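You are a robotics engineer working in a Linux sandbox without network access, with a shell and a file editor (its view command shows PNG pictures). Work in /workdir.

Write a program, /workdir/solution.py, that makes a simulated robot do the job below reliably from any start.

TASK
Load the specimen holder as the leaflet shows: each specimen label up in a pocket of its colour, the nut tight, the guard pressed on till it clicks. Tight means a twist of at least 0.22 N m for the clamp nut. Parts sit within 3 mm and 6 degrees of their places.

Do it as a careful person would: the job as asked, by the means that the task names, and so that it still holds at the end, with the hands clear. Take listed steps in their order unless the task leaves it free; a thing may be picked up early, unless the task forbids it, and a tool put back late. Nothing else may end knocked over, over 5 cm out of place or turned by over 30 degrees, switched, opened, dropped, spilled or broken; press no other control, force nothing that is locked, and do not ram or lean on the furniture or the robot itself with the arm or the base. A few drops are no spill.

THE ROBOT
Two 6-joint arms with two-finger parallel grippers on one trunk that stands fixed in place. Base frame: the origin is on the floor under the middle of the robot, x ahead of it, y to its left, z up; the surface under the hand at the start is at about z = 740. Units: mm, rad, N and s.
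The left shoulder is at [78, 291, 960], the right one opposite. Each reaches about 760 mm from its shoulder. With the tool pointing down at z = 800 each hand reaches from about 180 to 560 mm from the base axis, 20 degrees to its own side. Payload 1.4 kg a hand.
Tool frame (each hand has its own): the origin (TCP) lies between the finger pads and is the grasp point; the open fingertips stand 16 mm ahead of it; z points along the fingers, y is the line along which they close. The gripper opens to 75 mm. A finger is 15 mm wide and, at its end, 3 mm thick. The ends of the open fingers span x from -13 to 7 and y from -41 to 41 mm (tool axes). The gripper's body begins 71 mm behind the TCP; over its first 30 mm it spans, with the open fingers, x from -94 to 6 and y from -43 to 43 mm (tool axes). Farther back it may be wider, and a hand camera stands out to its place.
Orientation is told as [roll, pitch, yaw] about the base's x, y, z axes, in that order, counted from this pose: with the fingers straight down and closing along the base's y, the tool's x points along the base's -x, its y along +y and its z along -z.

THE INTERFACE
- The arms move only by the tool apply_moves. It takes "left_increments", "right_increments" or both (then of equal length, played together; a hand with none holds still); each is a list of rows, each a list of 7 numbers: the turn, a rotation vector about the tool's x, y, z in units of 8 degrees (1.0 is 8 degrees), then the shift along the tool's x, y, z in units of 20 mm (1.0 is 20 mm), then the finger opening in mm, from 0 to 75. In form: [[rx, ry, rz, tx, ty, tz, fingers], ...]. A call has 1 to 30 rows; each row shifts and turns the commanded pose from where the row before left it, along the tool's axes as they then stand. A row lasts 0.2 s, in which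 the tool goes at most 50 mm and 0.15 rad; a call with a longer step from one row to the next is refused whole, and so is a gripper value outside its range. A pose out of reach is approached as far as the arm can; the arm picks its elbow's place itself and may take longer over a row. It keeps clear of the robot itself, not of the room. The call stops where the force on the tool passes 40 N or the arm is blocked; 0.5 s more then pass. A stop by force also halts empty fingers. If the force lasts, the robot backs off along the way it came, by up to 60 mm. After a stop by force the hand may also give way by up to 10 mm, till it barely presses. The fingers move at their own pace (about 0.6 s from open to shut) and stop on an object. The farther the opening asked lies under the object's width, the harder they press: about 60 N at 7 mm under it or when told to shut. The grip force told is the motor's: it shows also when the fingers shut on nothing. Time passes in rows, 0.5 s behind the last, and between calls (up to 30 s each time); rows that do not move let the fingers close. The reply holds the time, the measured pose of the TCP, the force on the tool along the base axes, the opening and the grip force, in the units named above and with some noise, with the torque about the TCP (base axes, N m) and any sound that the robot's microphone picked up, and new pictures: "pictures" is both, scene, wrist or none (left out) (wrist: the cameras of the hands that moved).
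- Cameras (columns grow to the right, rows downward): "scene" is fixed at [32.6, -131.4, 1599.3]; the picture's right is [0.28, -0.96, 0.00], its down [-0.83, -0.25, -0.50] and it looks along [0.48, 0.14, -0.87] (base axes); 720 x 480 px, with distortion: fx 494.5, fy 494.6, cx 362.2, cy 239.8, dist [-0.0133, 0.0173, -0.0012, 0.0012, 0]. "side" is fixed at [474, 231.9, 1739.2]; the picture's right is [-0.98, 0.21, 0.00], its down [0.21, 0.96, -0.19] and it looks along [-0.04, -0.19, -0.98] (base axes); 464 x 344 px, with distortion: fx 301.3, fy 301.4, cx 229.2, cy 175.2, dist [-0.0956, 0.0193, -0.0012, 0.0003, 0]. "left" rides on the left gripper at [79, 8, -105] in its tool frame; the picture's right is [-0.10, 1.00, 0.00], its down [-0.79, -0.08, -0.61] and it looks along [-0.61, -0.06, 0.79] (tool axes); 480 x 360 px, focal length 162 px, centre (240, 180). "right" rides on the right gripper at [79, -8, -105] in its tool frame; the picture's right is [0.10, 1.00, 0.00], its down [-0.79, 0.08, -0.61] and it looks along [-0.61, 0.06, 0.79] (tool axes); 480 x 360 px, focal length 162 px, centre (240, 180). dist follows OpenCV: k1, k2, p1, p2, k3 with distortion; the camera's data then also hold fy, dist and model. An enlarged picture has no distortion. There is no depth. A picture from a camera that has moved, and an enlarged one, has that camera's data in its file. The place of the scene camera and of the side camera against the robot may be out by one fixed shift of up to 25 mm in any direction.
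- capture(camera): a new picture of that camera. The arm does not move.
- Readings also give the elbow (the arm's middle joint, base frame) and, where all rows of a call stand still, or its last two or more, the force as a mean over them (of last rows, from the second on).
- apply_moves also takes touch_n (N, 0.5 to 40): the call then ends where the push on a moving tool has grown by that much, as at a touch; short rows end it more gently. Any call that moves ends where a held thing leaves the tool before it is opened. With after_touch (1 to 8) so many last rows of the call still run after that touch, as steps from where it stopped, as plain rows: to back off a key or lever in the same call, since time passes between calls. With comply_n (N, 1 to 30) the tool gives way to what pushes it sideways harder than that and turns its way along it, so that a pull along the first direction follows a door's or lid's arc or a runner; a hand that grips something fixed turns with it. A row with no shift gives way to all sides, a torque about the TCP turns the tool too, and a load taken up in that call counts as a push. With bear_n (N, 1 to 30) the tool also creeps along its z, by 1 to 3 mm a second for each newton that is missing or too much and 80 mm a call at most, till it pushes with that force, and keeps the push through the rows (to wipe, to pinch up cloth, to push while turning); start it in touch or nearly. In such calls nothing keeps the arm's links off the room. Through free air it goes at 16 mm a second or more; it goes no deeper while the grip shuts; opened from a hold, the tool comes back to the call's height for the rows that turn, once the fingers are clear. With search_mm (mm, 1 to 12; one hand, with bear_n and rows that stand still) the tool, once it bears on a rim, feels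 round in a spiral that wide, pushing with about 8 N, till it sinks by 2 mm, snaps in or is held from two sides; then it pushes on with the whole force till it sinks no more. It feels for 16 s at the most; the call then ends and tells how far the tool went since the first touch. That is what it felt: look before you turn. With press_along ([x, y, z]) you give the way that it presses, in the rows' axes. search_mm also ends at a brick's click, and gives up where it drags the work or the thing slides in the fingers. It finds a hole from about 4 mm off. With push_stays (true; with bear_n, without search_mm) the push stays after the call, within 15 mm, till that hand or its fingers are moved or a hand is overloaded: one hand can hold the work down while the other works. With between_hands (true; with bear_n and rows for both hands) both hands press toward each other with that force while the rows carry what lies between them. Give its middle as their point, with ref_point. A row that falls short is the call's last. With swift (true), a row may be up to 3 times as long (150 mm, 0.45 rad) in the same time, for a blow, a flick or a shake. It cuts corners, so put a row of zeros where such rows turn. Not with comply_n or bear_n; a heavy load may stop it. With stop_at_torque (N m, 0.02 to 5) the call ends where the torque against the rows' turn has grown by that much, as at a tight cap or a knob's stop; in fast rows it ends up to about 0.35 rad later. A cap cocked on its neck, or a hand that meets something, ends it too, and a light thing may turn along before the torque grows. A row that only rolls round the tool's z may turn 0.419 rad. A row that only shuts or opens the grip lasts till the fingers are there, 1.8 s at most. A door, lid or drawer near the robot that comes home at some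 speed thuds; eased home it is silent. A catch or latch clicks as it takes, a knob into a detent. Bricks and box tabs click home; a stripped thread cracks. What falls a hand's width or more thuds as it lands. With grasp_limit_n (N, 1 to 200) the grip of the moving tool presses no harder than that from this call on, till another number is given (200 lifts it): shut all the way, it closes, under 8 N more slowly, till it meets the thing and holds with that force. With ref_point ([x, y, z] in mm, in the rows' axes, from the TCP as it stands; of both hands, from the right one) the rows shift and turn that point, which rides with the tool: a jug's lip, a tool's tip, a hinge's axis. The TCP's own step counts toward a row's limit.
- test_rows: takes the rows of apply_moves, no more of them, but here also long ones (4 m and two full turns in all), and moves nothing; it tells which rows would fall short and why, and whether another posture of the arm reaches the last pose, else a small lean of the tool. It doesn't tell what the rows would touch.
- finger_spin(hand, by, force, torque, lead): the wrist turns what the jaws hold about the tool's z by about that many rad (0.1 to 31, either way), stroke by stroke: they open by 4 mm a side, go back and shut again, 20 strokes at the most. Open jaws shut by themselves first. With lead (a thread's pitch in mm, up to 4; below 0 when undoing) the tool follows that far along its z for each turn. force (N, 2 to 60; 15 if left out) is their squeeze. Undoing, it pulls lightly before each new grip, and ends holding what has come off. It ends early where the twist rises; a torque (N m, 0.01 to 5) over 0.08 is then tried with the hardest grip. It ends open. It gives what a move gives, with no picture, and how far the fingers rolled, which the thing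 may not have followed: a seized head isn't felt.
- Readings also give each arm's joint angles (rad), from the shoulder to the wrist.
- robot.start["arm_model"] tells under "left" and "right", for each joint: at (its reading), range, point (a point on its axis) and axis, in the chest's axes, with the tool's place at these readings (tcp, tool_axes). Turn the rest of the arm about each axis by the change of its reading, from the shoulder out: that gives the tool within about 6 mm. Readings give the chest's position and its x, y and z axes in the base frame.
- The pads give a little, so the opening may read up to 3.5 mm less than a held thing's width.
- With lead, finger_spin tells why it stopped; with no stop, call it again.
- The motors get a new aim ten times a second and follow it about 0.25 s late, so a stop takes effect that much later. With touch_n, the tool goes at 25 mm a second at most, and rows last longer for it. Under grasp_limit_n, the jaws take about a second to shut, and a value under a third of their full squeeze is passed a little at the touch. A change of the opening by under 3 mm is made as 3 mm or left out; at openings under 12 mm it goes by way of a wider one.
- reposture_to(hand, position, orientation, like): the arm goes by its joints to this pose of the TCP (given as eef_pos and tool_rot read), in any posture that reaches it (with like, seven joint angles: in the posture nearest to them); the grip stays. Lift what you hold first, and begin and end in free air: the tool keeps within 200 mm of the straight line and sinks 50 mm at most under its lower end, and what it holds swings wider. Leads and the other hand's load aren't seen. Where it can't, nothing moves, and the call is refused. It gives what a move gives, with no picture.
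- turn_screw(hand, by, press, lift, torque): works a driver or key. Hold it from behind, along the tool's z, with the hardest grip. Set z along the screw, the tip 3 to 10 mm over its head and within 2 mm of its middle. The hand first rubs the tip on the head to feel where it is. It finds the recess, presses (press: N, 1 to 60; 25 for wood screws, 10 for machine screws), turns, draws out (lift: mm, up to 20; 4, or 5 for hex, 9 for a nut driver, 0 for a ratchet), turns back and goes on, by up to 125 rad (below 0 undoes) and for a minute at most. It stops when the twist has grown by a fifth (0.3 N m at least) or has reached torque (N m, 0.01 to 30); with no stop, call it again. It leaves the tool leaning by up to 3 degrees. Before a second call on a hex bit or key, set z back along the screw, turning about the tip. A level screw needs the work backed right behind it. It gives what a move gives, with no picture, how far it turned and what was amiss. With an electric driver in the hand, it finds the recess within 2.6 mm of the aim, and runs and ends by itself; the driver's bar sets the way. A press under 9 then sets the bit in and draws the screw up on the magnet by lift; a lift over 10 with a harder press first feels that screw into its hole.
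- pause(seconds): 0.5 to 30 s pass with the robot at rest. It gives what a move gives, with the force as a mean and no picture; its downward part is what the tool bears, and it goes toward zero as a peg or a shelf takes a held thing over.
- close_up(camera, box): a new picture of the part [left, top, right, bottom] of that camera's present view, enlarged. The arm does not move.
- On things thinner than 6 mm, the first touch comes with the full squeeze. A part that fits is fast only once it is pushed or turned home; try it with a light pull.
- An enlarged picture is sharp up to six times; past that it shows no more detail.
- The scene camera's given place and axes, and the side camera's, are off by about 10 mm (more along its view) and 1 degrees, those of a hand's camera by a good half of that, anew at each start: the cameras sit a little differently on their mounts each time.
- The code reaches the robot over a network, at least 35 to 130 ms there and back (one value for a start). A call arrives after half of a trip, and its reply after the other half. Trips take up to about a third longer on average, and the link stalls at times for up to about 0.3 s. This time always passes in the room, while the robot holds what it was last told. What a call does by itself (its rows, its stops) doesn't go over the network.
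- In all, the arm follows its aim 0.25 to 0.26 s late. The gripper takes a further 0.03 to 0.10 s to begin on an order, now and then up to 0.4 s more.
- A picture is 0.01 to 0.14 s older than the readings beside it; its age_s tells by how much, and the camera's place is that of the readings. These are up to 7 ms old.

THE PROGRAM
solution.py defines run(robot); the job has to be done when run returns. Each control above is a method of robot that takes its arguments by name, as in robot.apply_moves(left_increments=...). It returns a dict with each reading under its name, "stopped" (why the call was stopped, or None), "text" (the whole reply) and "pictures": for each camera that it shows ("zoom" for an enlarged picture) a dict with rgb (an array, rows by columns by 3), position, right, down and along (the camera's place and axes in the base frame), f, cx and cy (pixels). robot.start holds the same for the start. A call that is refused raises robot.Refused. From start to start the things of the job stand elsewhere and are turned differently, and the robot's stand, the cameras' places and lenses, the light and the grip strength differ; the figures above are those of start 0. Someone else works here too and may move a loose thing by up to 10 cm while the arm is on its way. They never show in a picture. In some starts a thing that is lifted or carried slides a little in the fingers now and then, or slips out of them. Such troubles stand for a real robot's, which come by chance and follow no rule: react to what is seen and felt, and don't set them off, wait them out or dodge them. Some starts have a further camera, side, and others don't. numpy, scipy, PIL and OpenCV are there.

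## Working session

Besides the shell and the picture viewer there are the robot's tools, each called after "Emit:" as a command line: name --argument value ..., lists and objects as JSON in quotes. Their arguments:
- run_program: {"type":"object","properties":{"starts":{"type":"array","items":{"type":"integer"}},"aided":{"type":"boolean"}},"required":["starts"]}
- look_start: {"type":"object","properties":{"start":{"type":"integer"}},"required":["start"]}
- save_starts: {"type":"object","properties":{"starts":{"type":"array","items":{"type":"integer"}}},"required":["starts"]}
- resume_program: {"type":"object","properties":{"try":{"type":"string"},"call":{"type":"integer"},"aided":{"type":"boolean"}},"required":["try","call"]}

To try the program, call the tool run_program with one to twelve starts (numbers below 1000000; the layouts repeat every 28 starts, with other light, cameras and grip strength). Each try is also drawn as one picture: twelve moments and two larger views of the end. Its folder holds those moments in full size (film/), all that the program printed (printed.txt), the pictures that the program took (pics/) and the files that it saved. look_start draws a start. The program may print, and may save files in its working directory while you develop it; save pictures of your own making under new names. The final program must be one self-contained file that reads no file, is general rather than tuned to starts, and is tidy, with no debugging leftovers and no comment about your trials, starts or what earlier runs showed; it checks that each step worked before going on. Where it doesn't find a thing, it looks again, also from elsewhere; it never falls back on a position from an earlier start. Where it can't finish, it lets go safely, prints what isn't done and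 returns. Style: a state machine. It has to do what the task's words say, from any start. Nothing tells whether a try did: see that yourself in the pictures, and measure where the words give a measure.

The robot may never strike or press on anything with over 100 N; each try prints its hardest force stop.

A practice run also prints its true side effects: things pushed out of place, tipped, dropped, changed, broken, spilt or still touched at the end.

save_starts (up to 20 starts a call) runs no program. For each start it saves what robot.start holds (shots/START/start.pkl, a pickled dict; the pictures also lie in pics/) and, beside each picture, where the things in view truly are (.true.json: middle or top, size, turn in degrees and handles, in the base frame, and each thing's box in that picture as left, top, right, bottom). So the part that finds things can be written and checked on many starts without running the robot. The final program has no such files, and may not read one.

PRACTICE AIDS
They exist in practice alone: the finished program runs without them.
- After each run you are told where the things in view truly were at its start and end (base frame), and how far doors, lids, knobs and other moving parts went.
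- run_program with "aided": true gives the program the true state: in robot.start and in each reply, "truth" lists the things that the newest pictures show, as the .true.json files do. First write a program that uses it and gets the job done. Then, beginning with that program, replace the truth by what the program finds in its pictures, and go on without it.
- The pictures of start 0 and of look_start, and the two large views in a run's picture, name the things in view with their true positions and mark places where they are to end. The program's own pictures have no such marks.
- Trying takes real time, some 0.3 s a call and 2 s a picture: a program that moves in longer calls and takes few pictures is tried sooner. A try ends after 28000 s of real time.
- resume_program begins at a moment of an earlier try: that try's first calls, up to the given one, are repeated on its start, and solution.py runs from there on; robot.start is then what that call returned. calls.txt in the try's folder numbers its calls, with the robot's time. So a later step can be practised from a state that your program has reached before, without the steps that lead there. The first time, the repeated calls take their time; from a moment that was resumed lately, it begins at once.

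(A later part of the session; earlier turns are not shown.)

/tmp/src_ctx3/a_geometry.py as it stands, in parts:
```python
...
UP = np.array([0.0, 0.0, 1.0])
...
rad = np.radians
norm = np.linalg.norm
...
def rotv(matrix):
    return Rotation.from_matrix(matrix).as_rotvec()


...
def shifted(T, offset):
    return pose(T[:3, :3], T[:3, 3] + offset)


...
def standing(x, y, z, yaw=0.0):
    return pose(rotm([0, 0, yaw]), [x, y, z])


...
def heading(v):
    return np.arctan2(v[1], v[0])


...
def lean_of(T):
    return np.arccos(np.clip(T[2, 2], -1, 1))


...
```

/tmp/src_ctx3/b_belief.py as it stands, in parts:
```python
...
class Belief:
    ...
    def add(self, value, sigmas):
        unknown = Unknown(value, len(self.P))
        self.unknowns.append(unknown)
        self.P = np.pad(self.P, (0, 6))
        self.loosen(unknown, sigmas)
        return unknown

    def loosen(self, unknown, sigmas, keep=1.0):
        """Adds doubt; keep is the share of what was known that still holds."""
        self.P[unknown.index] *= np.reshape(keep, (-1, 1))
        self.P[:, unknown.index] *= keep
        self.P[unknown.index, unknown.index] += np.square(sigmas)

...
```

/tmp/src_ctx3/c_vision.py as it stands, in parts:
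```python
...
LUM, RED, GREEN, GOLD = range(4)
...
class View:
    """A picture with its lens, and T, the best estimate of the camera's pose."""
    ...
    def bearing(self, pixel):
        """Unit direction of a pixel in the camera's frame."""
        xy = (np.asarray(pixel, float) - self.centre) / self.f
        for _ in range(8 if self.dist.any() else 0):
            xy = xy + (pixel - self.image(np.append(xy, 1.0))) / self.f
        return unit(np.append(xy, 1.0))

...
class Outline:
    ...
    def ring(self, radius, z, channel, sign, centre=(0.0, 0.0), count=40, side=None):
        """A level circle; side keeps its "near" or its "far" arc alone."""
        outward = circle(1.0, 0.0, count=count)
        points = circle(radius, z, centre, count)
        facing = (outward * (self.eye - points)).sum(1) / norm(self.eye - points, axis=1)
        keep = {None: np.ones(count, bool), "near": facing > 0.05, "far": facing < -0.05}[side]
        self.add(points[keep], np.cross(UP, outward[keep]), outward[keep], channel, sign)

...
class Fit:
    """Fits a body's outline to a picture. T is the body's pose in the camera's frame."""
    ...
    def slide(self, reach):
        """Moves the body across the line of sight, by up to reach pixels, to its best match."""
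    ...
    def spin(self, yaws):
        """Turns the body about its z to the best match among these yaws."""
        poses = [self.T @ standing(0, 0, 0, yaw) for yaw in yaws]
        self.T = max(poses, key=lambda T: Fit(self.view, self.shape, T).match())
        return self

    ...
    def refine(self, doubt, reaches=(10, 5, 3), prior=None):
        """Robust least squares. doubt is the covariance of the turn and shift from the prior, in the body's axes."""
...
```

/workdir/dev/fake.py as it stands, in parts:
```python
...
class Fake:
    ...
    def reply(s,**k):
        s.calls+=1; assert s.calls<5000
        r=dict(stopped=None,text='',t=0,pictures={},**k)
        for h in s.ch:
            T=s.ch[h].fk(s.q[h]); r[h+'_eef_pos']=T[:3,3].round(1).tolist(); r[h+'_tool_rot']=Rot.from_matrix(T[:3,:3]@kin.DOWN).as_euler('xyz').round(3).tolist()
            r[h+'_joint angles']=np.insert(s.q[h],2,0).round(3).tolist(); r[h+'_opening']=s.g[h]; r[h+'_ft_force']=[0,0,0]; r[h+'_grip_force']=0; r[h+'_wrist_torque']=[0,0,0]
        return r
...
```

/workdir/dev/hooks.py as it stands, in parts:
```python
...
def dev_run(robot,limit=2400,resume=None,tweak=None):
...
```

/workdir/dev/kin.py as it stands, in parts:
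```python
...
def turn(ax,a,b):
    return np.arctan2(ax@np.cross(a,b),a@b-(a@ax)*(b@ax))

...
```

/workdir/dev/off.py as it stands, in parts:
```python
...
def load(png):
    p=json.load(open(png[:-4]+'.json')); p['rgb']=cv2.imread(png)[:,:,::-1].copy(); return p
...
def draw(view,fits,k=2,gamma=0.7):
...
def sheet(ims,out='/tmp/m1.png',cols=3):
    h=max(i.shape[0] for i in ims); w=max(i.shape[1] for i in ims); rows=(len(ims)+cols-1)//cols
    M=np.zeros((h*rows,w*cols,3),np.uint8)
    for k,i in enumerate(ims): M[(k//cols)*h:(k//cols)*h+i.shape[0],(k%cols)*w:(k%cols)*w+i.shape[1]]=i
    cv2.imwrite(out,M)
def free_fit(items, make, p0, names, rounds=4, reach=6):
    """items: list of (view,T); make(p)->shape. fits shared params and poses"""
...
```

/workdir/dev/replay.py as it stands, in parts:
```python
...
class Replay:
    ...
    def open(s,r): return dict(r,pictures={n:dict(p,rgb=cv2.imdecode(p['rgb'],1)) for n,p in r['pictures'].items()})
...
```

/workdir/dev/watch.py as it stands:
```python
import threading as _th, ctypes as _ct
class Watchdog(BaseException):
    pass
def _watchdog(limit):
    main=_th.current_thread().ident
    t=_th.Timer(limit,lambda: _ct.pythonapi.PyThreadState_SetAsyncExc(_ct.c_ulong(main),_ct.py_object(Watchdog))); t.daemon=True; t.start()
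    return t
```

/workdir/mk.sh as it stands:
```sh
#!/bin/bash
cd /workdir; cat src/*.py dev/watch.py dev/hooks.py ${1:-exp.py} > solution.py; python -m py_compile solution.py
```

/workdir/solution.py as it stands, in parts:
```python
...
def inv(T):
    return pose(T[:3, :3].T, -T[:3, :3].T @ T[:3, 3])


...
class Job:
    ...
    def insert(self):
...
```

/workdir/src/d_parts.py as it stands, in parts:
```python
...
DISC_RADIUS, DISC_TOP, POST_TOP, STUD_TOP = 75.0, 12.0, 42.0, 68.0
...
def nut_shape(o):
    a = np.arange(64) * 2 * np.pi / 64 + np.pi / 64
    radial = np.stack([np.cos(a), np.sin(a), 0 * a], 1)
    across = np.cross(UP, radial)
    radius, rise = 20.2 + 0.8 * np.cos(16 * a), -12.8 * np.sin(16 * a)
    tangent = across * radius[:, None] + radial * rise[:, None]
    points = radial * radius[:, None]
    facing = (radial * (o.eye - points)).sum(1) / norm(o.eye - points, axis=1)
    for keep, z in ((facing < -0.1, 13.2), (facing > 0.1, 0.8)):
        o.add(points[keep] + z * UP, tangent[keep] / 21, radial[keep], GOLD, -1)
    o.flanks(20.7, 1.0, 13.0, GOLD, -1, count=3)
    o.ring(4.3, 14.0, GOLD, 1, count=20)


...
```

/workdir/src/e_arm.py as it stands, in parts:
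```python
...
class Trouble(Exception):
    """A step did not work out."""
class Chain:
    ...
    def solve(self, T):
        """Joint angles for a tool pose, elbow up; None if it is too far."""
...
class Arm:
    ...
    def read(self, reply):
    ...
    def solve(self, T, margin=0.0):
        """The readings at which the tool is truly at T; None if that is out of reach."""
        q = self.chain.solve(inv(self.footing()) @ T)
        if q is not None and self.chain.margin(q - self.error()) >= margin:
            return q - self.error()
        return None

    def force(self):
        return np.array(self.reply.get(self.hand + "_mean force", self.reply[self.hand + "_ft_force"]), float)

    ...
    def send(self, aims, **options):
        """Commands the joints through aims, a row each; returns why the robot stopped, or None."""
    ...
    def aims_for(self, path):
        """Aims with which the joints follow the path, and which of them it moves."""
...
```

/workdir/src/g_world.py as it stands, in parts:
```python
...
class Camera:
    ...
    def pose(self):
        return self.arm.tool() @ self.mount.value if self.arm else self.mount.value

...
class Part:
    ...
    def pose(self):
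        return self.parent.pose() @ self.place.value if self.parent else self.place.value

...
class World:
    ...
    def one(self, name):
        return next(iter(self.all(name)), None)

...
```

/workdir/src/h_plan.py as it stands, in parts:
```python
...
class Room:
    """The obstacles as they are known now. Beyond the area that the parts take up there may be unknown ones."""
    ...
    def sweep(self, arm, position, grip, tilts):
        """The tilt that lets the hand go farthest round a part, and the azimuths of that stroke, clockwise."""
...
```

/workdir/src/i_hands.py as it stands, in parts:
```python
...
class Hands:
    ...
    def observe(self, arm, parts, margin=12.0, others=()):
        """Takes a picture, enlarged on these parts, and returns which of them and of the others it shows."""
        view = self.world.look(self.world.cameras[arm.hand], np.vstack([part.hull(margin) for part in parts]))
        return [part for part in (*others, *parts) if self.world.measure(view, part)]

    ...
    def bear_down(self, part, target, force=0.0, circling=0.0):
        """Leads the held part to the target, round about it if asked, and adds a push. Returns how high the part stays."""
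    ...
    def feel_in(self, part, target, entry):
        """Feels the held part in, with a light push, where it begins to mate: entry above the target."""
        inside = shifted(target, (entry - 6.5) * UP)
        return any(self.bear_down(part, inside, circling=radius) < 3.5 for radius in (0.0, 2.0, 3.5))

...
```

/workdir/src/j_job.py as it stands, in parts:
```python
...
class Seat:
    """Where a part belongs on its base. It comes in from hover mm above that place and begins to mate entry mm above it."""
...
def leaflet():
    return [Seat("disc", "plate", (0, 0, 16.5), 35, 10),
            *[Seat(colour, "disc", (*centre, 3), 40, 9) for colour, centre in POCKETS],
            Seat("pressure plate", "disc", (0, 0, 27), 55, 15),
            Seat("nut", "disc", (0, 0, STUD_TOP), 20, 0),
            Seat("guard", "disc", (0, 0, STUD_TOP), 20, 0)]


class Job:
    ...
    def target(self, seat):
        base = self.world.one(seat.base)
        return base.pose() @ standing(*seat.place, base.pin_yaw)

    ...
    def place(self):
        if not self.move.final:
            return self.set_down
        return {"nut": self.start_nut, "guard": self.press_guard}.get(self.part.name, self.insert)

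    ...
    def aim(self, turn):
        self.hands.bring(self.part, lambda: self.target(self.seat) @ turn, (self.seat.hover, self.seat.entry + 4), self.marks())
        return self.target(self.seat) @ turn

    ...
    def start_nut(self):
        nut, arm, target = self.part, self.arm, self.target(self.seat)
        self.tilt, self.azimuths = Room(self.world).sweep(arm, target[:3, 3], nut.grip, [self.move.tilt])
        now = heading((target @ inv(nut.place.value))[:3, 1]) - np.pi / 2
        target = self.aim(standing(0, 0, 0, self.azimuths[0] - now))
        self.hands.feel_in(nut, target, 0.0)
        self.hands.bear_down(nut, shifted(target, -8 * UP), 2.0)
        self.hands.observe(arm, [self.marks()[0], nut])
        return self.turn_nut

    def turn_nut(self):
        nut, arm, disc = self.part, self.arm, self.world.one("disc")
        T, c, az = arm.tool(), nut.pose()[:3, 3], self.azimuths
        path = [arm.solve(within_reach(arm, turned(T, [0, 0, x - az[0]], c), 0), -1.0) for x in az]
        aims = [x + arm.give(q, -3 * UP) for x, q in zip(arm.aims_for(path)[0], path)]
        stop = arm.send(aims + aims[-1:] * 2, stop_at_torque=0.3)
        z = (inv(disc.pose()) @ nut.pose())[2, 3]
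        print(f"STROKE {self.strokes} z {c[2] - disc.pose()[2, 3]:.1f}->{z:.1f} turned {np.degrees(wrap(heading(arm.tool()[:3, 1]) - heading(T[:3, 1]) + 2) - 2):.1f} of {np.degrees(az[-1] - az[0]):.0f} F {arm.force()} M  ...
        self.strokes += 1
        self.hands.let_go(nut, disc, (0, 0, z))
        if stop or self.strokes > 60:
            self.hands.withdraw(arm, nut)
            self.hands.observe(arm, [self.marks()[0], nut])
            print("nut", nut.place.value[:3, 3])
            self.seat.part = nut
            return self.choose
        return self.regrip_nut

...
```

View /tmp/m.png

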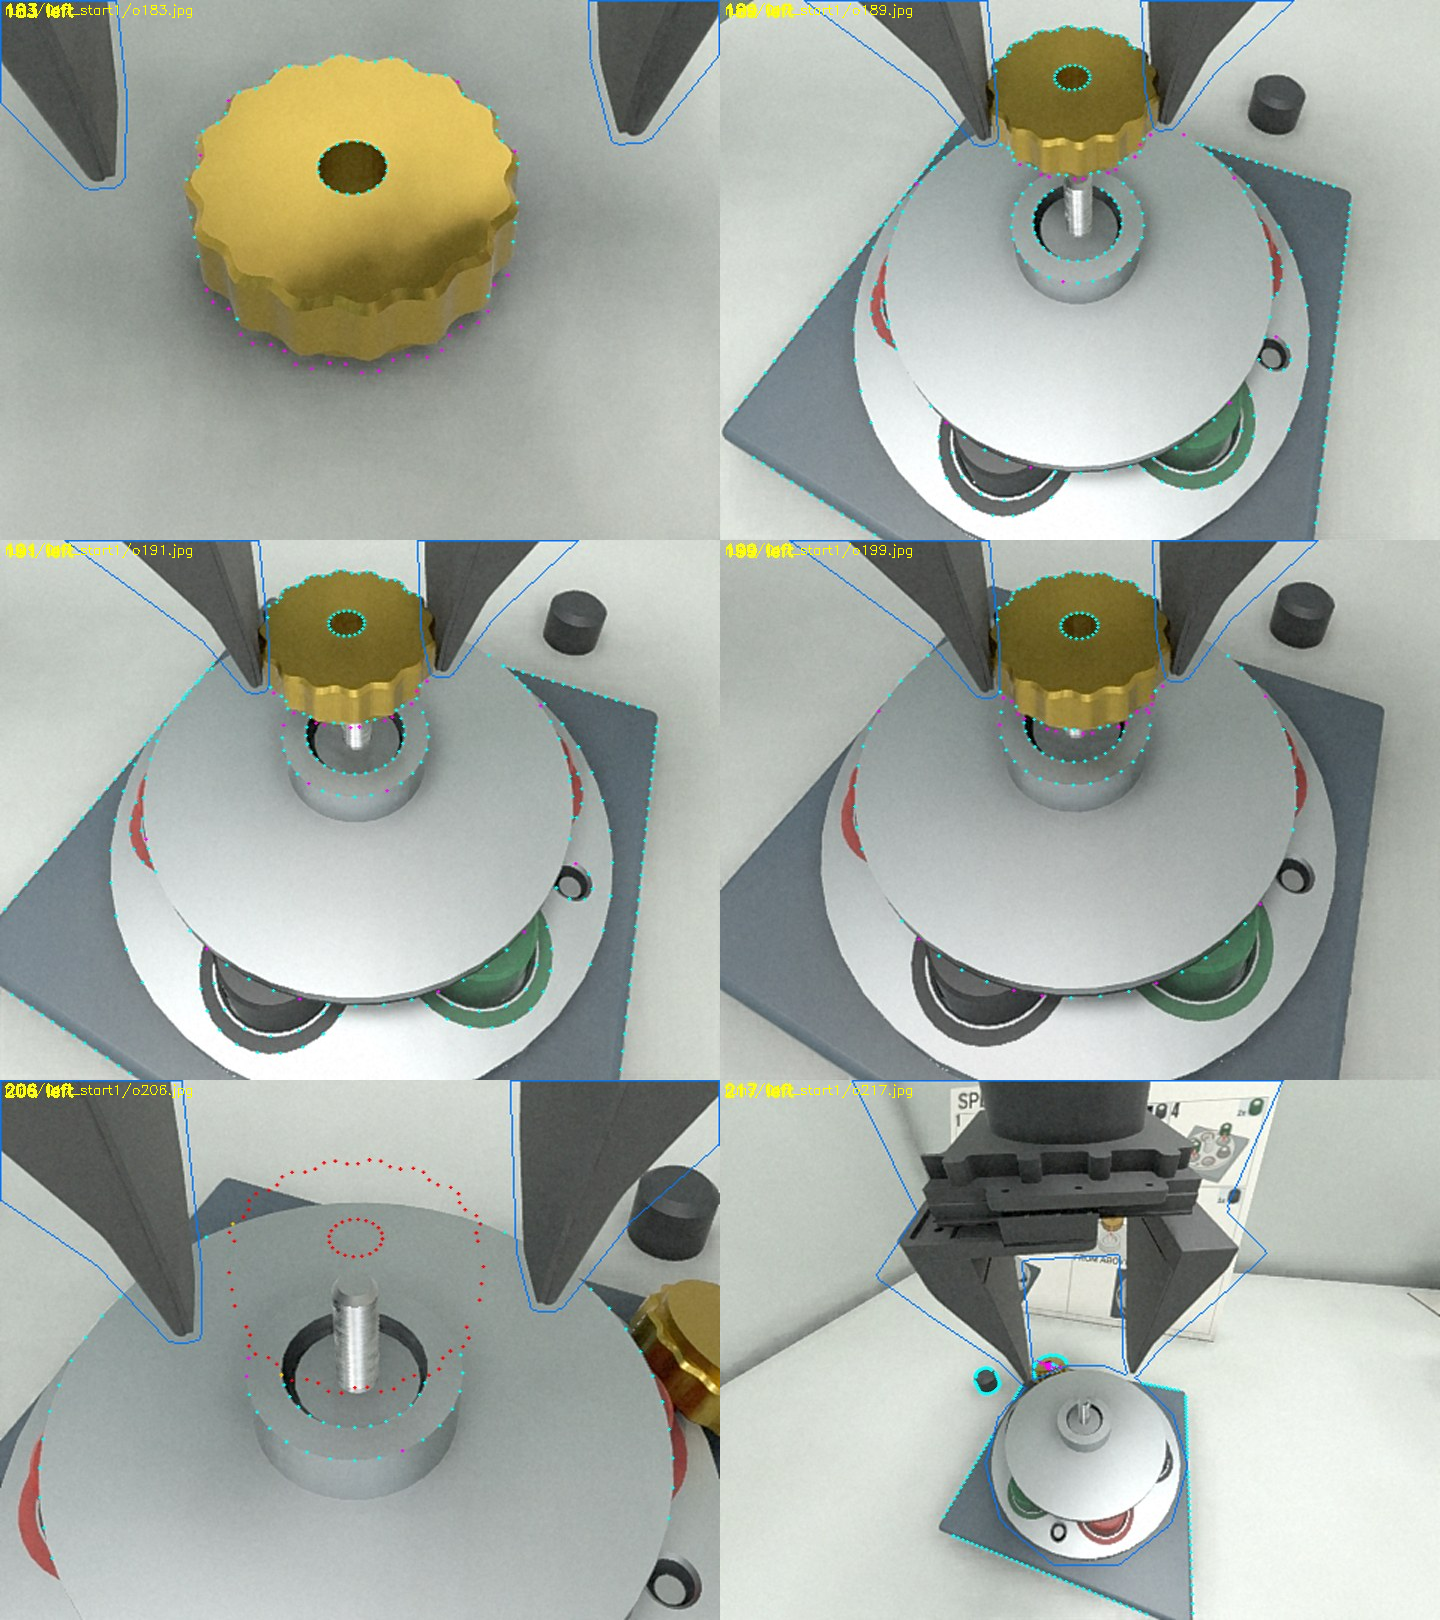

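```bash
cd /workdir && cat > /tmp/nutfit.py <<'E'
exec(open('/workdir/dev/off.py').read())
L=pickle.load(open('/workdir/runs/017_start1/rec.pkl','rb'))
def pic(n):
    p=list(L[n][2]['pictures'].values())[0]; return dict(p,rgb=cv2.imdecode(p['rgb'],1))
def make(p):
    zb,zt,r,amp,bore=p
    def shape(o):
        a = np.arange(64) * 2 * np.pi / 64 + np.pi / 64
        radial = np.stack([np.cos(a), np.sin(a), 0 * a], 1); across = np.cross(UP, radial)
        radius, rise = r + amp * np.cos(16 * a), -16*amp * np.sin(16 * a)
        tangent = across * radius[:, None] + radial * rise[:, None]; points = radial * radius[:, None]
        facing = (radial * (o.eye - 20*radial)).sum(1) / norm(o.eye - 20*radial, axis=1)
        for keep, z in ((facing < -0.1, zt), (facing > 0.1, zb)): o.add(points[keep] + z * UP, tangent[keep] / 21, radial[keep], GOLD, -1)
        o.ring(bore, 14.0, GOLD, 1, count=20)
    return shape
items=[]; ims=[]
for n in (181,183,189,191,199):
    v=View(pic(n),np.array([190,190,185.])); m=((v.smooth[...,GOLD]>0.12)&(v.smooth[...,GOLD]>v.smooth[...,RED])).astype(np.uint8)
    c=max(cv2.findContours(m,0,2)[0],key=cv2.contourArea); x,y,w,h=cv2.boundingRect(c); d=v.f[0]*42/w
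    T=pose(v.T[:3,:3].T,v.bearing([x+w/2,y+h/2])*d); T=T@standing(0,0,-8)
    f=Fit(v,make([3,13.2,20.2,.8,4.3]),T).slide(15).spin(rad(np.arange(0,22,2))).refine(np.diag([.1,.1,.1,8,8,8])**2,(12,8,5)).spin(rad(np.arange(-8,8,2))).refine(np.diag([.1,.1,.1,8,8,8])**2,(5,3)); print(n,f.support,np.degrees(lean_of(v.T@f.T)))
    items.append((v,f.T))
p,Ts=free_fit(items,make,[3,13.2,20.2,.8,4.3],'zb zt r amp bore')
for (v,_),T in zip(items,Ts):
    f=Fit(v,make(p),T).refine(np.diag([.1,.1,.1,8,8,8])**2,(3,)); print(f.support,np.degrees(rotv((v.T@f.T)[:3,:3]))); ims.append(draw(v,[f],1)[::-1,::-1])
sheet(ims)
E
python /tmp/nutfit.py
```

```text
Traceback (most recent call last):
  File "/tmp/nutfit.py", line 18, in <module>
    v=View(pic(n),np.array([190,190,185.])); m=((v.smooth[...,GOLD]>0.12)&(v.smooth[...,GOLD]>v.smooth[...,RED])).astype(np.uint8)
  File "/workdir/src/c_vision.py", line 24, in __init__
    self.gx = cv2.Sobel(self.smooth, cv2.CV_32F, 1, 0) / 8
              ~~~~~~~~~^^^^^^^^^^^^^^^^^^^^^^^^^^^^^^^
cv2.error: OpenCV(4.12.0) /io/opencv/modules/imgproc/src/filter.simd.hpp:3096: error: (-213:The function/feature is not implemented) Unsupported combination of buffer format (=30), and destination format (=29) in function 'getLinearColumnFilter'
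```

View /tmp/m1.png

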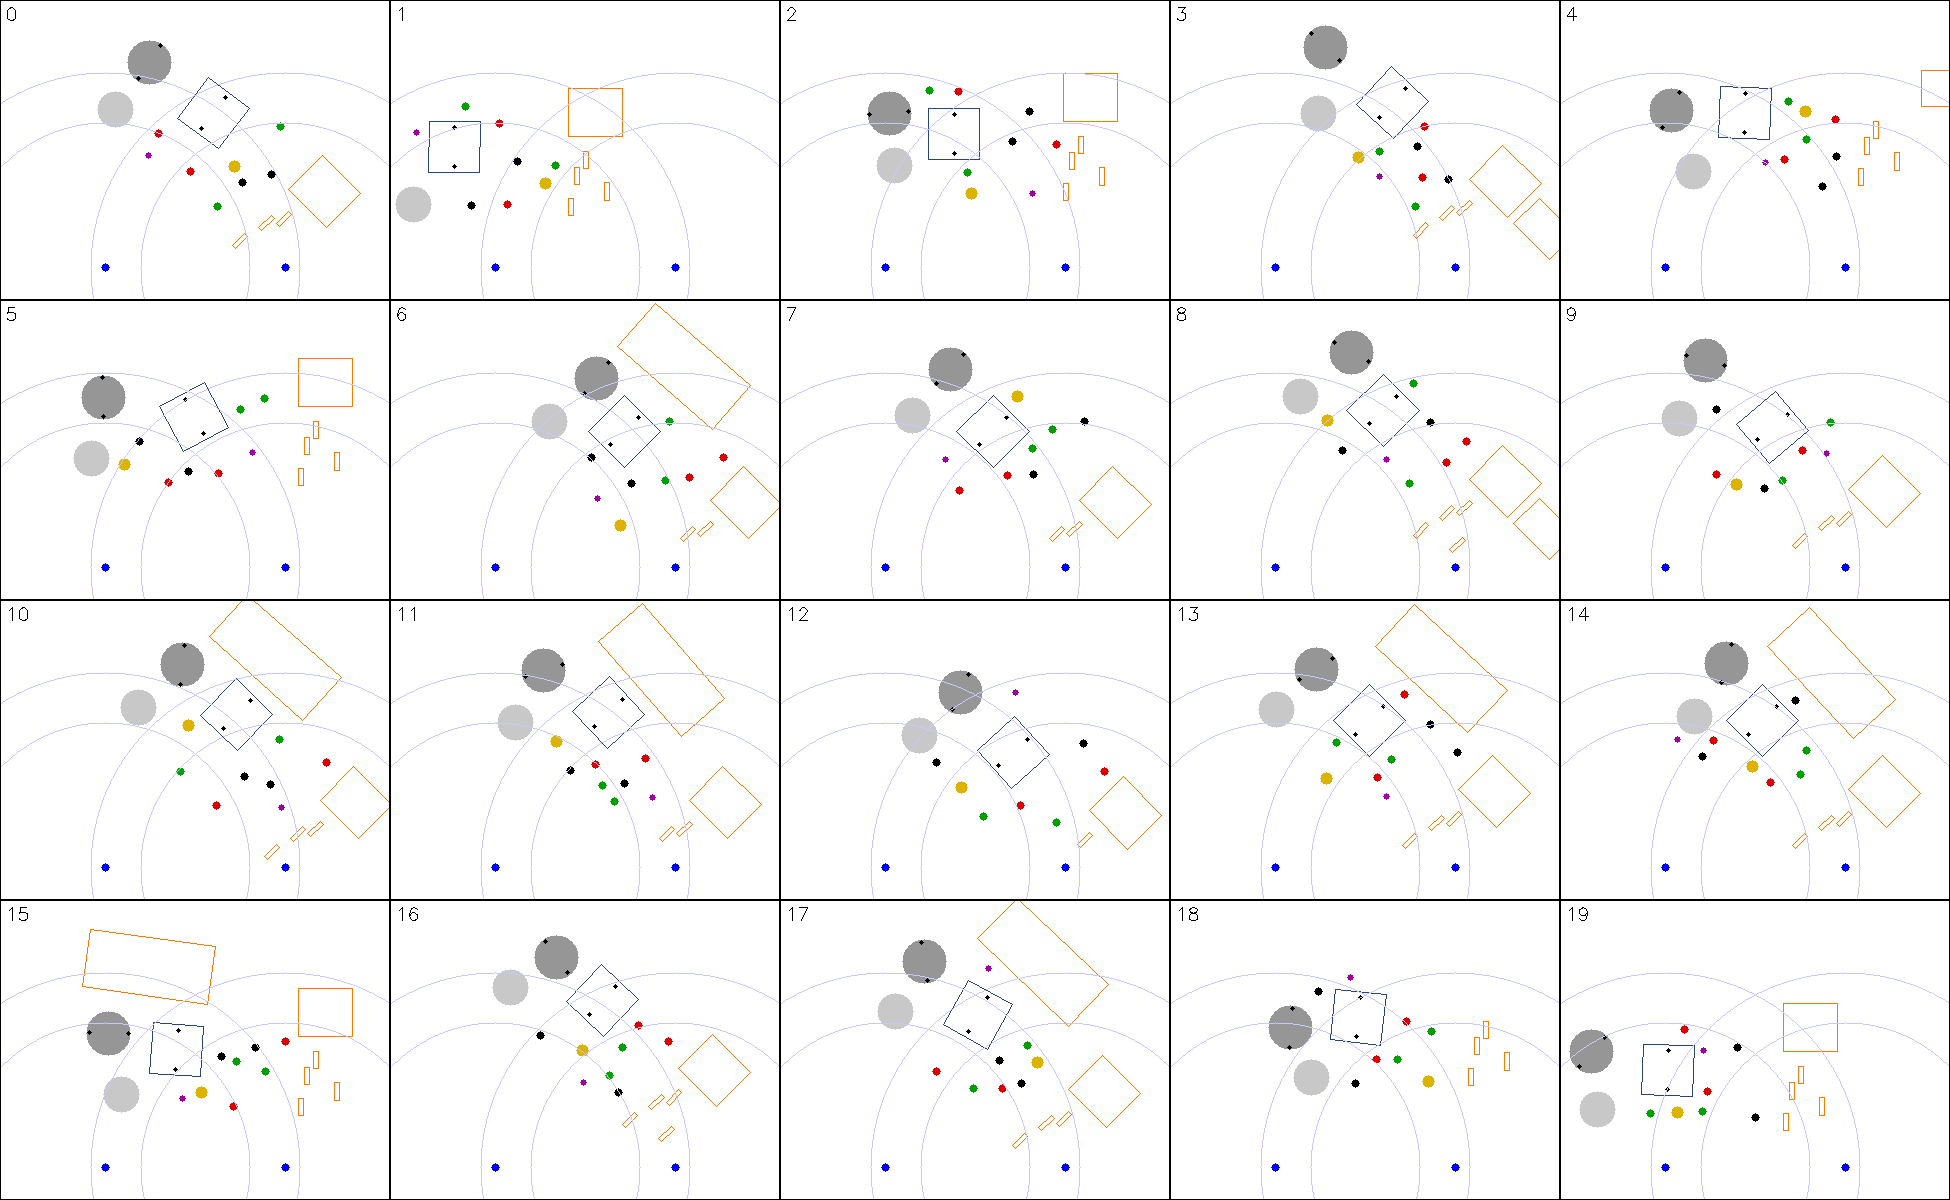

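```bash
cd /workdir && cat > dev/grab.py <<'E'
# grab(run, name): replays a try and returns [(call, view, pose of part in camera frame after the measurement)]
import sys,io,os,contextlib
sys.path.insert(0,'/workdir/dev'); from replay import Replay
def grab(run,name):
    g={}; f=f'/workdir/runs/{run}/solution.py'; exec(compile(open(f).read(),f,'exec'),g); g['_D']['save']=False; W=g['World']; old=W.measure; out=[]
    def measure(self,view,part,*a,**k):
        r=old(self,view,part,*a,**k)
        if part.name==name: out.append((self.robot.n,view,g['inv'](view.camera.pose())@part.pose(),r))
        return r
    W.measure=measure; os.makedirs('/tmp/rp',exist_ok=True); os.chdir('/tmp/rp')
    with contextlib.redirect_stdout(io.StringIO()): g['run'](Replay(run))
    return out
E
python - <<'E'
s=open('/tmp/nutfit.py').read()
a=s.index('for n in (181'); b=s.index('p,Ts=free_fit')
s=s[:a]+'''exec(open('/workdir/dev/grab.py').read())
for n,v,T,ok in grab('017_start1','nut'):
    if ok:
        f=Fit(v,make([3,13.2,20.2,.8,4.3]),T).spin(rad(np.arange(0,22,1))).refine(np.diag([.005,.005,.1,8,8,8])**2,(8,5,3)); print(n,f.support,(inv(T)@f.T)[:3,3]); items.append((v,f.T))
'''+s[b:]
s=s.replace("p,Ts=free_fit","import inspect\nexec(open('/workdir/dev/off.py').read().split('def free_fit')[1].join(['def free_fit','']).replace('d*[1,1,1,','d*[600,600,1,'))\np,Ts=free_fit").replace('[.1,.1,.1,8,8,8])**2,(3,)','[.005,.005,.1,8,8,8])**2,(3,)').replace('sheet(ims)',"sheet([i[:400,60:420] for i in ims],cols=5)")
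open('/tmp/nutfit.py','w').write(s)
E
python /tmp/nutfit.py
```

```text
181 0.9866666666666667 [ 1.6 -0.7 -2.7]
183 0.8461538461538461 [ 0.7 -0.3 -0.9]
189 0.9117647058823529 [ 0.3 -0.1 -0.6]
191 0.9253731343283582 [-0.2  0.2 -0. ]
199 0.8823529411764706 [-0.5  0.2  0.3]
zb=3.02, zt=13.10, r=20.27, amp=0.52, bore=4.30 med res 0.14
1.0 [-0.  -0.  14.6]
0.9615384615384616 [-0.2 -0.2 14.4]
0.9411764705882353 [ -0.3  -0.8 162.8]
0.9411764705882353 [  0.5  -0.4 163.8]
0.9264705882352942 [ -1.1  -0.5 163.8]
```

```bash
cd /workdir && sed -i 's/radius, rise = 20.2 + 0.8 \* np.cos(16 \* a), -12.8/radius, rise = 20.27 + 0.52 * np.cos(16 * a), -8.3/; s/((facing < -0.1, 13.2), (facing > 0.1, 0.8))/((facing < -0.1, 13.1), (facing > 0.1, 3.0))/; s/o.flanks(20.7, 1.0, 13.0/o.flanks(20.6, 3.0, 13.0/' src/d_parts.py && ls runs/017_start1/ck01[789]* && cat > exp.py <<'E'
def tweak(job):
    w,h=job.world,job.hands; nut,arm=job.part,job.arm; disc=w.one('disc'); pp=w.one('pressure plate')
    w.belief.loosen(nut.place,[.01,.01,.01,2,2,2])
    def rel(tag,look=True):
        if look: h.observe(arm,[pp,nut],5.0)
        D=inv(disc.pose())@nut.pose()
        print('R',tag,nut.pose()[:3,3]-disc.pose()[:3,3],'lean',np.degrees(lean_of(D)).round(1),'F',arm.force(),'M',arm.reply.get(arm.hand+'_wrist_torque'))
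    def exp():
        T=job.target(job.seat)
        tilt,az=Room(w).sweep(arm,T[:3,3],nut.grip,[job.move.tilt])
        now=heading((T@inv(nut.place.value))[:3,1])-np.pi/2; turn=standing(0,0,0,az[0]-now)
        job.aim(turn); rel('above')
        tg=lambda z,yaw=0,dx=0,dy=0: shifted(job.target(job.seat)@turn@standing(0,0,0,yaw),np.array([dx,dy,z]))
        for z in (-2,-5,-9,-14): h.bear_down(nut,tg(z)); rel(f'down {z}')
        for dx,dy in ((4,0),(-4,0),(0,4),(0,-4),(0,0)): h.bear_down(nut,tg(-14,0,dx,dy)); rel(f'side {dx} {dy}',False)
        for k in range(1,6):
            path=[arm.solve(tg(-14,-rad(a))@inv(nut.place.value),-1) for a in np.arange(40*k-35,40*k+1,5)]
            aims=arm.aims_for(path)[0]; arm.send(aims+aims[-1:]*2); rel(f'turn {40*k}')
        h.bear_down(nut,tg(4,-rad(200))); rel('pull')
    job.state=exp
def run(robot): dev_run(robot,resume='/workdir/runs/017_start1/ck0186.pkl',tweak=tweak)
E
./mk.sh
```

```text
runs/017_start1/ck0179.pkl
runs/017_start1/ck0186.pkl
```

Emit:
resume_program --try "017_start1" --call 186

```text
start 1: the program ran to its end; ended at 407 s after 32 calls; force stops 0; side effects: sh nut is still touched; picture: runs/018_start1/film.png
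truly, at the start (base frame, mm): loading plate middle [460.0, 435.0, 753.0], turned -91.0 degrees; holder disc middle [471.0, 747.0, 774.0], turned 125.0 degrees; black specimen middle [413.0, 226.0, 752.0], turned 28.0 degrees; green specimen middle [596.0, 399.0, 752.0], turned 168.0 degrees; red specimen middle [540.0, 286.0, 752.0], turned 108.0 degrees; black specimen middle [266.0, 380.0, 752.0], turned -161.0 degrees; green specimen middle [398.0, 98.0, 752.0], turned -92.0 degrees; red specimen middle [268.0, 259.0, 752.0], turned 60.0 degrees; pressure plate middle [268.0, 573.0, 749.0], turned 59.0 degrees; clamp nut middle [340.0, 132.0, 747.0], turned 93.0 degrees; thread guard middle [510.0, 563.0, 750.0], turned -37.0 degrees; red plug middle [260.0, 47.0, 747.0], turned 90.0 degrees; black plug middle [364.0, 27.0, 747.0], turned 90.0 degrees; yellow plug middle [312.0, -73.0, 747.0], turned 90.0 degrees; blue plug middle [416.0, -3.0, 747.0], turned 90.0 degrees; rectifier middle [575.0, -35.0, 791.0], turned -90.0 degrees
truly, at the end (base frame, mm): loading plate middle [460.0, 435.0, 753.0], turned -91.0 degrees; holder disc middle [459.0, 435.0, 794.0], turned 89.0 degrees; black specimen middle [460.0, 486.0, 775.0], turned 95.0 degrees; green specimen middle [416.0, 461.0, 775.0], turned -142.0 degrees; red specimen middle [416.0, 411.0, 774.0], turned 158.0 degrees; black specimen middle [459.0, 385.0, 774.0], turned 147.0 degrees; green specimen middle [502.0, 409.0, 774.0], turned -73.0 degrees; red specimen middle [503.0, 459.0, 775.0], turned 128.0 degrees; pressure plate middle [459.0, 435.0, 796.0], turned 28.0 degrees; clamp nut middle [459.0, 435.0, 820.0], turned 42.0 degrees; thread guard middle [510.0, 563.0, 750.0], turned -37.0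 degrees; leaflet middle [751.0, 511.0, 873.0], turned -92.0 degrees; yellow plug middle [312.0, -73.0, 747.0], turned 90.0 degrees; hull cell middle [555.0, -240.0, 811.0], turned -90.0 degrees; ammeter middle [550.0, -420.0, 804.0], turned -90.0 degrees; blue plug middle [416.0, -3.0, 747.0], turned 90.0 degrees
R down -9 [-0.5  1.1 58.5] lean 0.3 F [-0.7  0.8  1. ] M [-0.03, 0.07, 0.04]
R down -14 [-0.6  1.2 51.8] lean 0.4 F [-0.9  0.5  2.1] M [0.1, -0.27, 0.07]
R side 4 0 [-0.6  1.2 52.3] lean 0.7 F [-9.4 -2.  -1.3] M [0.26, -0.47, -0.03]
R side -4 0 [-0.6  1.1 52.7] lean 0.6 F [ 8.8  3.5 -1.9] M [-0.17, 0.54, 0.01]
R side 0 4 [-1.5  1.7 52.1] lean 0.2 F [-5.2 -3.3 -2. ] M [0.13, 0.18, 0.09]
R side 0 -4 [-0.8  0.5 52.7] lean 0.3 F [ 2.5  1.6 -4.7] M [0.05, -0.06, -0.05]
R side 0 0 [-0.8  0.6 52.4] lean 0.3 F [-3.5 -0.9 -1.4] M [-0.07, -0.12, 0.02]
R turn 40 [ 0.3  1.7 52. ] lean 0.5 F [ 6.3  2.5 -2.8] M [0.0, 0.1, 0.07]
R turn 80 [ 1.5  0.7 52.1] lean 0.7 F [ 7.4  2.3 -3.1] M [0.08, 0.21, 0.09]
R turn 120 [ 1.7 -0.4 52.1] lean 0.7 F [ 6.9  3.  -3.1] M [-0.07, 0.08, 0.14]
R turn 160 [ 1.5 -1.7 51.1] lean 1.0 F [-4.5 -1.1 -2.8] M [-0.13, 0.19, 0.12]
R turn 200 [ 0.1 -2.1 51.2] lean 0.7 F [-3.3 -0.6 -2.6] M [-0.19, 0.27, 0.08]
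R pull [-0.3 -3.  55.1] lean 0.7 F [ -1.   -0.1 -12.2] M [-0.02, -0.17, 0.06]
Not done: nut, guard
calls 218 t 407 cpu 2
```

```bash
cd /workdir && python - <<'E'
def sub(f,a,b):
    s=open(f).read(); assert s.count(a)>=1,(f,a); open(f,'w').write(s.replace(a,b))
f='src/j_job.py'
sub(f,'Seat("nut", "disc", (0, 0, STUD_TOP), 20, 0)','Seat("nut", "disc", (0, 0, 52), 36, 16)')
sub(f,'''        self.hands.feel_in(nut, target, 0.0)
        self.hands.bear_down(nut, shifted(target, -8 * UP), 2.0)
''','''        if not self.hands.feel_in(nut, target, self.seat.entry) or self.hands.bear_down(nut, target, 3.0) > 4.0:
            raise Trouble("the nut does not go on the stud")
''')
sub(f,"self.strokes > 60","self.strokes > 25")
E
cat > exp.py <<'E'
def tweak(job):
    job.world.belief.loosen(job.part.place,[.01,.01,.01,2,2,2])
    s=job.seat; s.place,s.hover,s.entry=(0,0,52),36,16
def run(robot): dev_run(robot,resume='/workdir/runs/017_start1/ck0186.pkl',tweak=tweak)
E
./mk.sh
```

```text
(no output)
```

Emit:
resume_program --try "017_start1" --call 186

```text
start 1: the program ran to its end; ended at 929 s after 231 calls; force stops 0; side effects: none; picture: runs/019_start1/film.png
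truly, at the start (base frame, mm): loading plate middle [460.0, 435.0, 753.0], turned -91.0 degrees; holder disc middle [471.0, 747.0, 774.0], turned 125.0 degrees; black specimen middle [413.0, 226.0, 752.0], turned 28.0 degrees; green specimen middle [596.0, 399.0, 752.0], turned 168.0 degrees; red specimen middle [540.0, 286.0, 752.0], turned 108.0 degrees; black specimen middle [266.0, 380.0, 752.0], turned -161.0 degrees; green specimen middle [398.0, 98.0, 752.0], turned -92.0 degrees; red specimen middle [268.0, 259.0, 752.0], turned 60.0 degrees; pressure plate middle [268.0, 573.0, 749.0], turned 59.0 degrees; clamp nut middle [340.0, 132.0, 747.0], turned 93.0 degrees; thread guard middle [510.0, 563.0, 750.0], turned -37.0 degrees; red plug middle [260.0, 47.0, 747.0], turned 90.0 degrees; black plug middle [364.0, 27.0, 747.0], turned 90.0 degrees; yellow plug middle [312.0, -73.0, 747.0], turned 90.0 degrees; blue plug middle [416.0, -3.0, 747.0], turned 90.0 degrees; rectifier middle [575.0, -35.0, 791.0], turned -90.0 degrees
truly, at the end (base frame, mm): loading plate middle [460.0, 435.0, 753.0], turned -91.0 degrees; holder disc middle [459.0, 435.0, 791.0], turned 89.0 degrees; black specimen middle [460.0, 485.0, 772.0], turned 95.0 degrees; green specimen middle [416.0, 461.0, 772.0], turned -142.0 degrees; red specimen middle [415.0, 412.0, 772.0], turned 158.0 degrees; black specimen middle [458.0, 385.0, 772.0], turned 147.0 degrees; green specimen middle [501.0, 409.0, 772.0], turned -73.0 degrees; pressure plate middle [459.0, 435.0, 793.0], turned 28.0 degrees; clamp nut middle [459.0, 435.0, 810.0], turned -166.0 degrees; thread guard middle [459.0, 435.0, 829.0], turned -47.0 degrees; yellow plug middle [312.0, -73.0, 747.0], turned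 90.0 degrees; red plug middle [260.0, 47.0, 747.0], turned 90.0 degrees; hull cell middle [555.0, -240.0, 811.0], turned -90.0 degrees; ammeter middle [550.0, -420.0, 804.0], turned -90.0 degrees; black plug middle [364.0, 27.0, 747.0], turned 90.0 degrees; blue plug middle [416.0, -3.0, 747.0], turned 90.0 degrees
out the tool's z of: [2.094, -2.094]
chest position: [-0.1, -0.2, 960.0]
chest axes: [[1.0, 0.0, 0.0002], [0.0, 1.0, 0.0002], [-0.0002, -0.0002, 1.0]] ['stopped', 'text', 't', 'chest position', 'chest axes', 'pictures']
out the tool's z of: [2.094, -2.094]
chest position: [-0.0, -0.2, 960.0]
chest axes: [[1.0, 0.0, 0.0002], [0.0, 1.0, 0.0002], [-0.0002, -0.0002, 1.0]] ['stopped', 'text', 't', 'chest position', 'chest axes', 'pictures']
chest position: [-0.1, -0.3, 960.0]
chest axes: [[1.0, 0.0, 0.0003], [0.0, 1.0, 0.0003], [-0.0003, -0.0003, 1.0]]
heard: snap ['stopped', 'text', 't', 'chest position', 'chest axes', 'heard', 'pictures']
out the tool's z of: [2.094, -2.094]
chest position: [-0.1, -0.3, 960.0]
chest axes: [[1.0, 0.0, 0.0003], [0.0, 1.0, 0.0003], [-0.0003, -0.0003, 1.0]] ['stopped', 'text', 't', 'chest position', 'chest axes', 'pictures']
guard [ 2.4  0.8 58.8]
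The holder is loaded.
calls 417 t 929 cpu 16
```

```bash
cd /workdir && grep -v "sup 0.[89]\|sup 1.0" runs/019_start1/log.txt | cut -c1-190 | head -90
```

```text
== start_nut [186] t 359
  [192] settle [-2.2  1.6 -1.1] 0.5deg -> [-0.5 -0.5 -0.6] 0.7deg in 1
  [193] pressed (){'circling': 0.0}: off [2.3 0.5 4.5] lean 0.7 F [0.4 0.7 4.4]
  [194] pressed (){'circling': 2.0}: off [2.  1.8 5.1] lean 1.0 F [ 2.1  0.6 -0.7]
  [195] pressed (){'circling': 3.5}: off [2.3 2.1 5.8] lean 1.0 F [ 3.4  1.1 -0.9]
Trouble: the nut does not go on the stud
== recover [195] t 387
== search [197] t 390
== start_nut [197] t 390
  [205] settle [-7.3 -2.2 -4.7] 0.9deg -> [-2.7 -1.3 -4.2] 0.7deg in 4
  [206] pressed (){'circling': 0.0}: off [-0.1 -0.4  4.5] lean 0.5 F [-6.4 -2.5  0.5]
  [207] pressed (){'circling': 2.0}: off [1.5 0.6 5.6] lean 0.8 F [4.6 1.1 0.2]
  [208] pressed (){'circling': 3.5}: off [1.5 1.5 5.7] lean 0.8 F [5.5 0.9 0.8]
Trouble: the nut does not go on the stud
== recover [208] t 417
== search [210] t 420
== start_nut [210] t 420
  [216] settle [-0.6  0.7 -2.5] 0.4deg -> [ 0.4 -0.5  0.9] 0.4deg in 2
  [217] pressed (){'circling': 0.0}: off [-0.4 -0.9  4.2] lean 0.3 F [-0.2  0.5  4.5]
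  [218] pressed (){'circling': 2.0}: off [0.3 0.2 4.9] lean 0.3 F [3.6 1.2 0.1]
  [219] pressed (){'circling': 3.5}: off [0.7 1.4 4.9] lean 1.0 F [ 0.7  0.  -1.5]
Trouble: the nut does not go on the stud
== recover [219] t 443
== search [221] t 446
== put_back [221] t 446
== set_down [221] t 446
  [223] nut(held): sup 0.65 n 69 chi 1 moved [-0.1 -0.   0.1]
  [226] settle [-1.3  0.9  0.1] 0.4deg -> [-0.8 -0.1 -0.1] 0.5deg in 1
  [227] pressed (2.0,): off [-0.6 -1.5 -1.4] lean 0.4 F [-3.8 -2.7  1.5]
PICK nut [324.4 488.5] left grip (41, 2.5) tilt 10 az 40 cost 0.4 final True t 463
  [234] settle [ 0.7 -1.3 -1.7] 0.4deg
  [235] settle [ 0.6  0.8 -0.6] 0.4deg
== start_nut [236] t 472
  [237] stopped: stopped in row 6 (left hand): the held thing left the tool; the commanded pose is now the measured one
Trouble: the left arm was stopped: stopped in row 6 (left hand): the held thing left the tool; the commanded pose is now the measured one
== recover [237] t 475
== search [240] t 479
== search [242] t 481
== search [245] t 486
PICK nut [333.6 483.7] left grip (41, 2.5) tilt 10 az 20 cost 0.5 final True t 486
  [249] settle [-0.1 -1.4 -0.3] 0.3deg
  [250] settle [ 0.8 -0.6 -0.6] 0.3deg
== start_nut [251] t 499
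  [257] settle [-0.5  1.5 -0.8] 0.4deg -> [-0.5  0.5 -2.3] 0.4deg in 2
  [258] pressed (){'circling': 0.0}: off [0.2 0.8 0.8] lean 0.2 F [-0.4  0.7  1.2]
  [259] pressed (3.0,): off [-0.8  1.5 -0.3] lean 0.2 F [-0.8  1.   5.6]
STROKE 0 z 51.8->51.3 turned -199.7 of -200 F [-6.8 -2.8  1.1] M [-0.01, -0.28, 0.14] off [-1.5  1.1]
   nut at [-0.3  0.7 51.9] 0.1
  [268] settle [ 3.4 -2.9  5. ] 0.6deg -> [ 0.2 -1.  -1.6] 0.5deg in 1
STROKE 1 z 51.9->51.7 turned -199.1 of -200 F [ 0.6 -0.4 -3.7] M [0.17, 0.01, 0.08] off [-1.7  2.3]
   nut at [-0.2  0.5 51.6] 0.1
  [277] settle [ 4.8 -1.7  5.3] 1.0deg -> [-0.6 -1.7  0.4] 0.8deg in 1
STROKE 2 z 51.6->50.7 turned -199.5 of -200 F [-7.2 -3.3  0.8] M [0.15, -0.29, 0.09] off [-1.9  1.5]
   nut at [-0.2  0.6 50.8] 0.1
  [287] settle [ 5.7 -1.6  5.1] 0.8deg -> [-1.2  1.6  0.2] 1.0deg in 2
STROKE 3 z 50.8->50.2 turned -199.2 of -200 F [ 5.2  1.6 -0.1] M [0.28, -0.32, 0.09] off [-2.   2.7]
   nut at [-0.2  0.6 50.2] 0.1
  [299] settle [ 5.6 -3.   4.3] 0.5deg -> [-2.5  2.4 -0.8] 1.6deg in 4
STROKE 4 z 50.2->49.2 turned -199.4 of -200 F [-0.1 -0.1 -0.1] M [0.17, -0.35, 0.14] off [-1.5  1.4]
   nut at [-0.2  0.7 49.3] 0.1
  [311] settle [ 7.9 -3.1  7.1] 1.0deg -> [-1.8  0.  -1. ] 1.6deg in 4
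STROKE 5 z 49.3->48.8 turned -199.0 of -200 F [ 0.1  0.1 -0.3] M [0.27, -0.38, 0.09] off [-1.5  2.1]
   nut at [-0.1  0.5 48.8] 0.1
  [321] settle [ 5.8 -4.2  6.8] 0.6deg -> [ 0.5 -1.7 -2.3] 1.3deg in 2
STROKE 6 z 48.8->48.0 turned -199.2 of -200 F [-6.6 -2.6  0.1] M [0.16, -0.2, 0.11] off [-1.3  1.2]
   nut at [-0.2  0.6 48. ] 0.1
  [333] settle [ 7.4 -3.8  8.1] 0.8deg -> [-3.6 -0.8 -0.2] 2.2deg in 4
STROKE 7 z 48.0->47.2 turned -199.5 of -200 F [-5.3 -2.4  0.3] M [0.29, -0.37, 0.04] off [-1.3  1.6]
   nut at [-0.1  0.6 47.3] 0.1
  [345] settle [ 7.8 -3.9  9.4] 0.7deg -> [-4.5 -1.3  0.6] 2.6deg in 4
STROKE 8 z 47.3->45.6 turned -199.4 of -200 F [-5.7 -1.8  0.2] M [0.11, -0.23, 0.12] off [-1.4  0.7]
   nut at [-0.3  0.8 46.2] 0.1
  [357] settle [ 9.  -1.9 11. ] 1.0deg -> [-5.6 -2.2 -0.2] 3.1deg in 4
STROKE 9 z 46.2->44.8 turned -199.2 of -200 F [-8.1 -2.7 -1.6] M [0.23, -0.46, 0.11] off [-1.8  0.9]
   nut at [-0.2  0.9 45.5] 0.1
  [369] settle [ 8.3 -4.6  8.7] 0.6deg -> [-3.3 -2.8  0.1] 2.8deg in 4
STROKE 10 z 45.5->44.4 turned -197.9 of -200 F [-3.5 -2.5 -0.1] M [0.1, 0.04, 0.39] off [-1.2 -0.1]
   nut at [-0.2  0.8 44.9] 0.0
  [381] settle [ 9.1 -3.7 11.3] 0.6deg -> [-5.8 -3.5  0. ] 3.6deg in 4
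  [383] stopped: stopped in row 23 (left hand): the held thing left the tool; the commanded pose is now the measured one
STROKE 11 z 45.0->52.4 turned -103.5 of -200 F [ 0.  -0.5  0.1] M [0.0, -0.01, -0.06] off [27.6  8.3]
nut [-1.1 -0.4 49.6]
PICK guard [517.5 563.7] left grip (24, 6) tilt 15 az 30 cost 0.9 final True t 869
  [392] settle [-3.2  2.1  0.8] 0.9deg -> [-0.3  0.2 -3.1] 0.5deg in 1
  [397] settle [-2.2 -1.  -0.5] 0.2deg -> [1.7 0.7 0.1] 0.9deg in 4
== press_guard [398] t 891
  [402] disc: sup 0.00 n 6 NOT FOUND
  [402] nut: sup 0.75 n 40 chi 0 moved [ 0.1  0.1 -0.2]
  [402] guard(held): sup 0.78 n 36 chi 0 moved [-0.2 -0.1  0.3]
  [406] settle [-2.1  0.1 -1.8] 0.6deg -> [-0.2 -0.3  1.1] 0.7deg in 4
```

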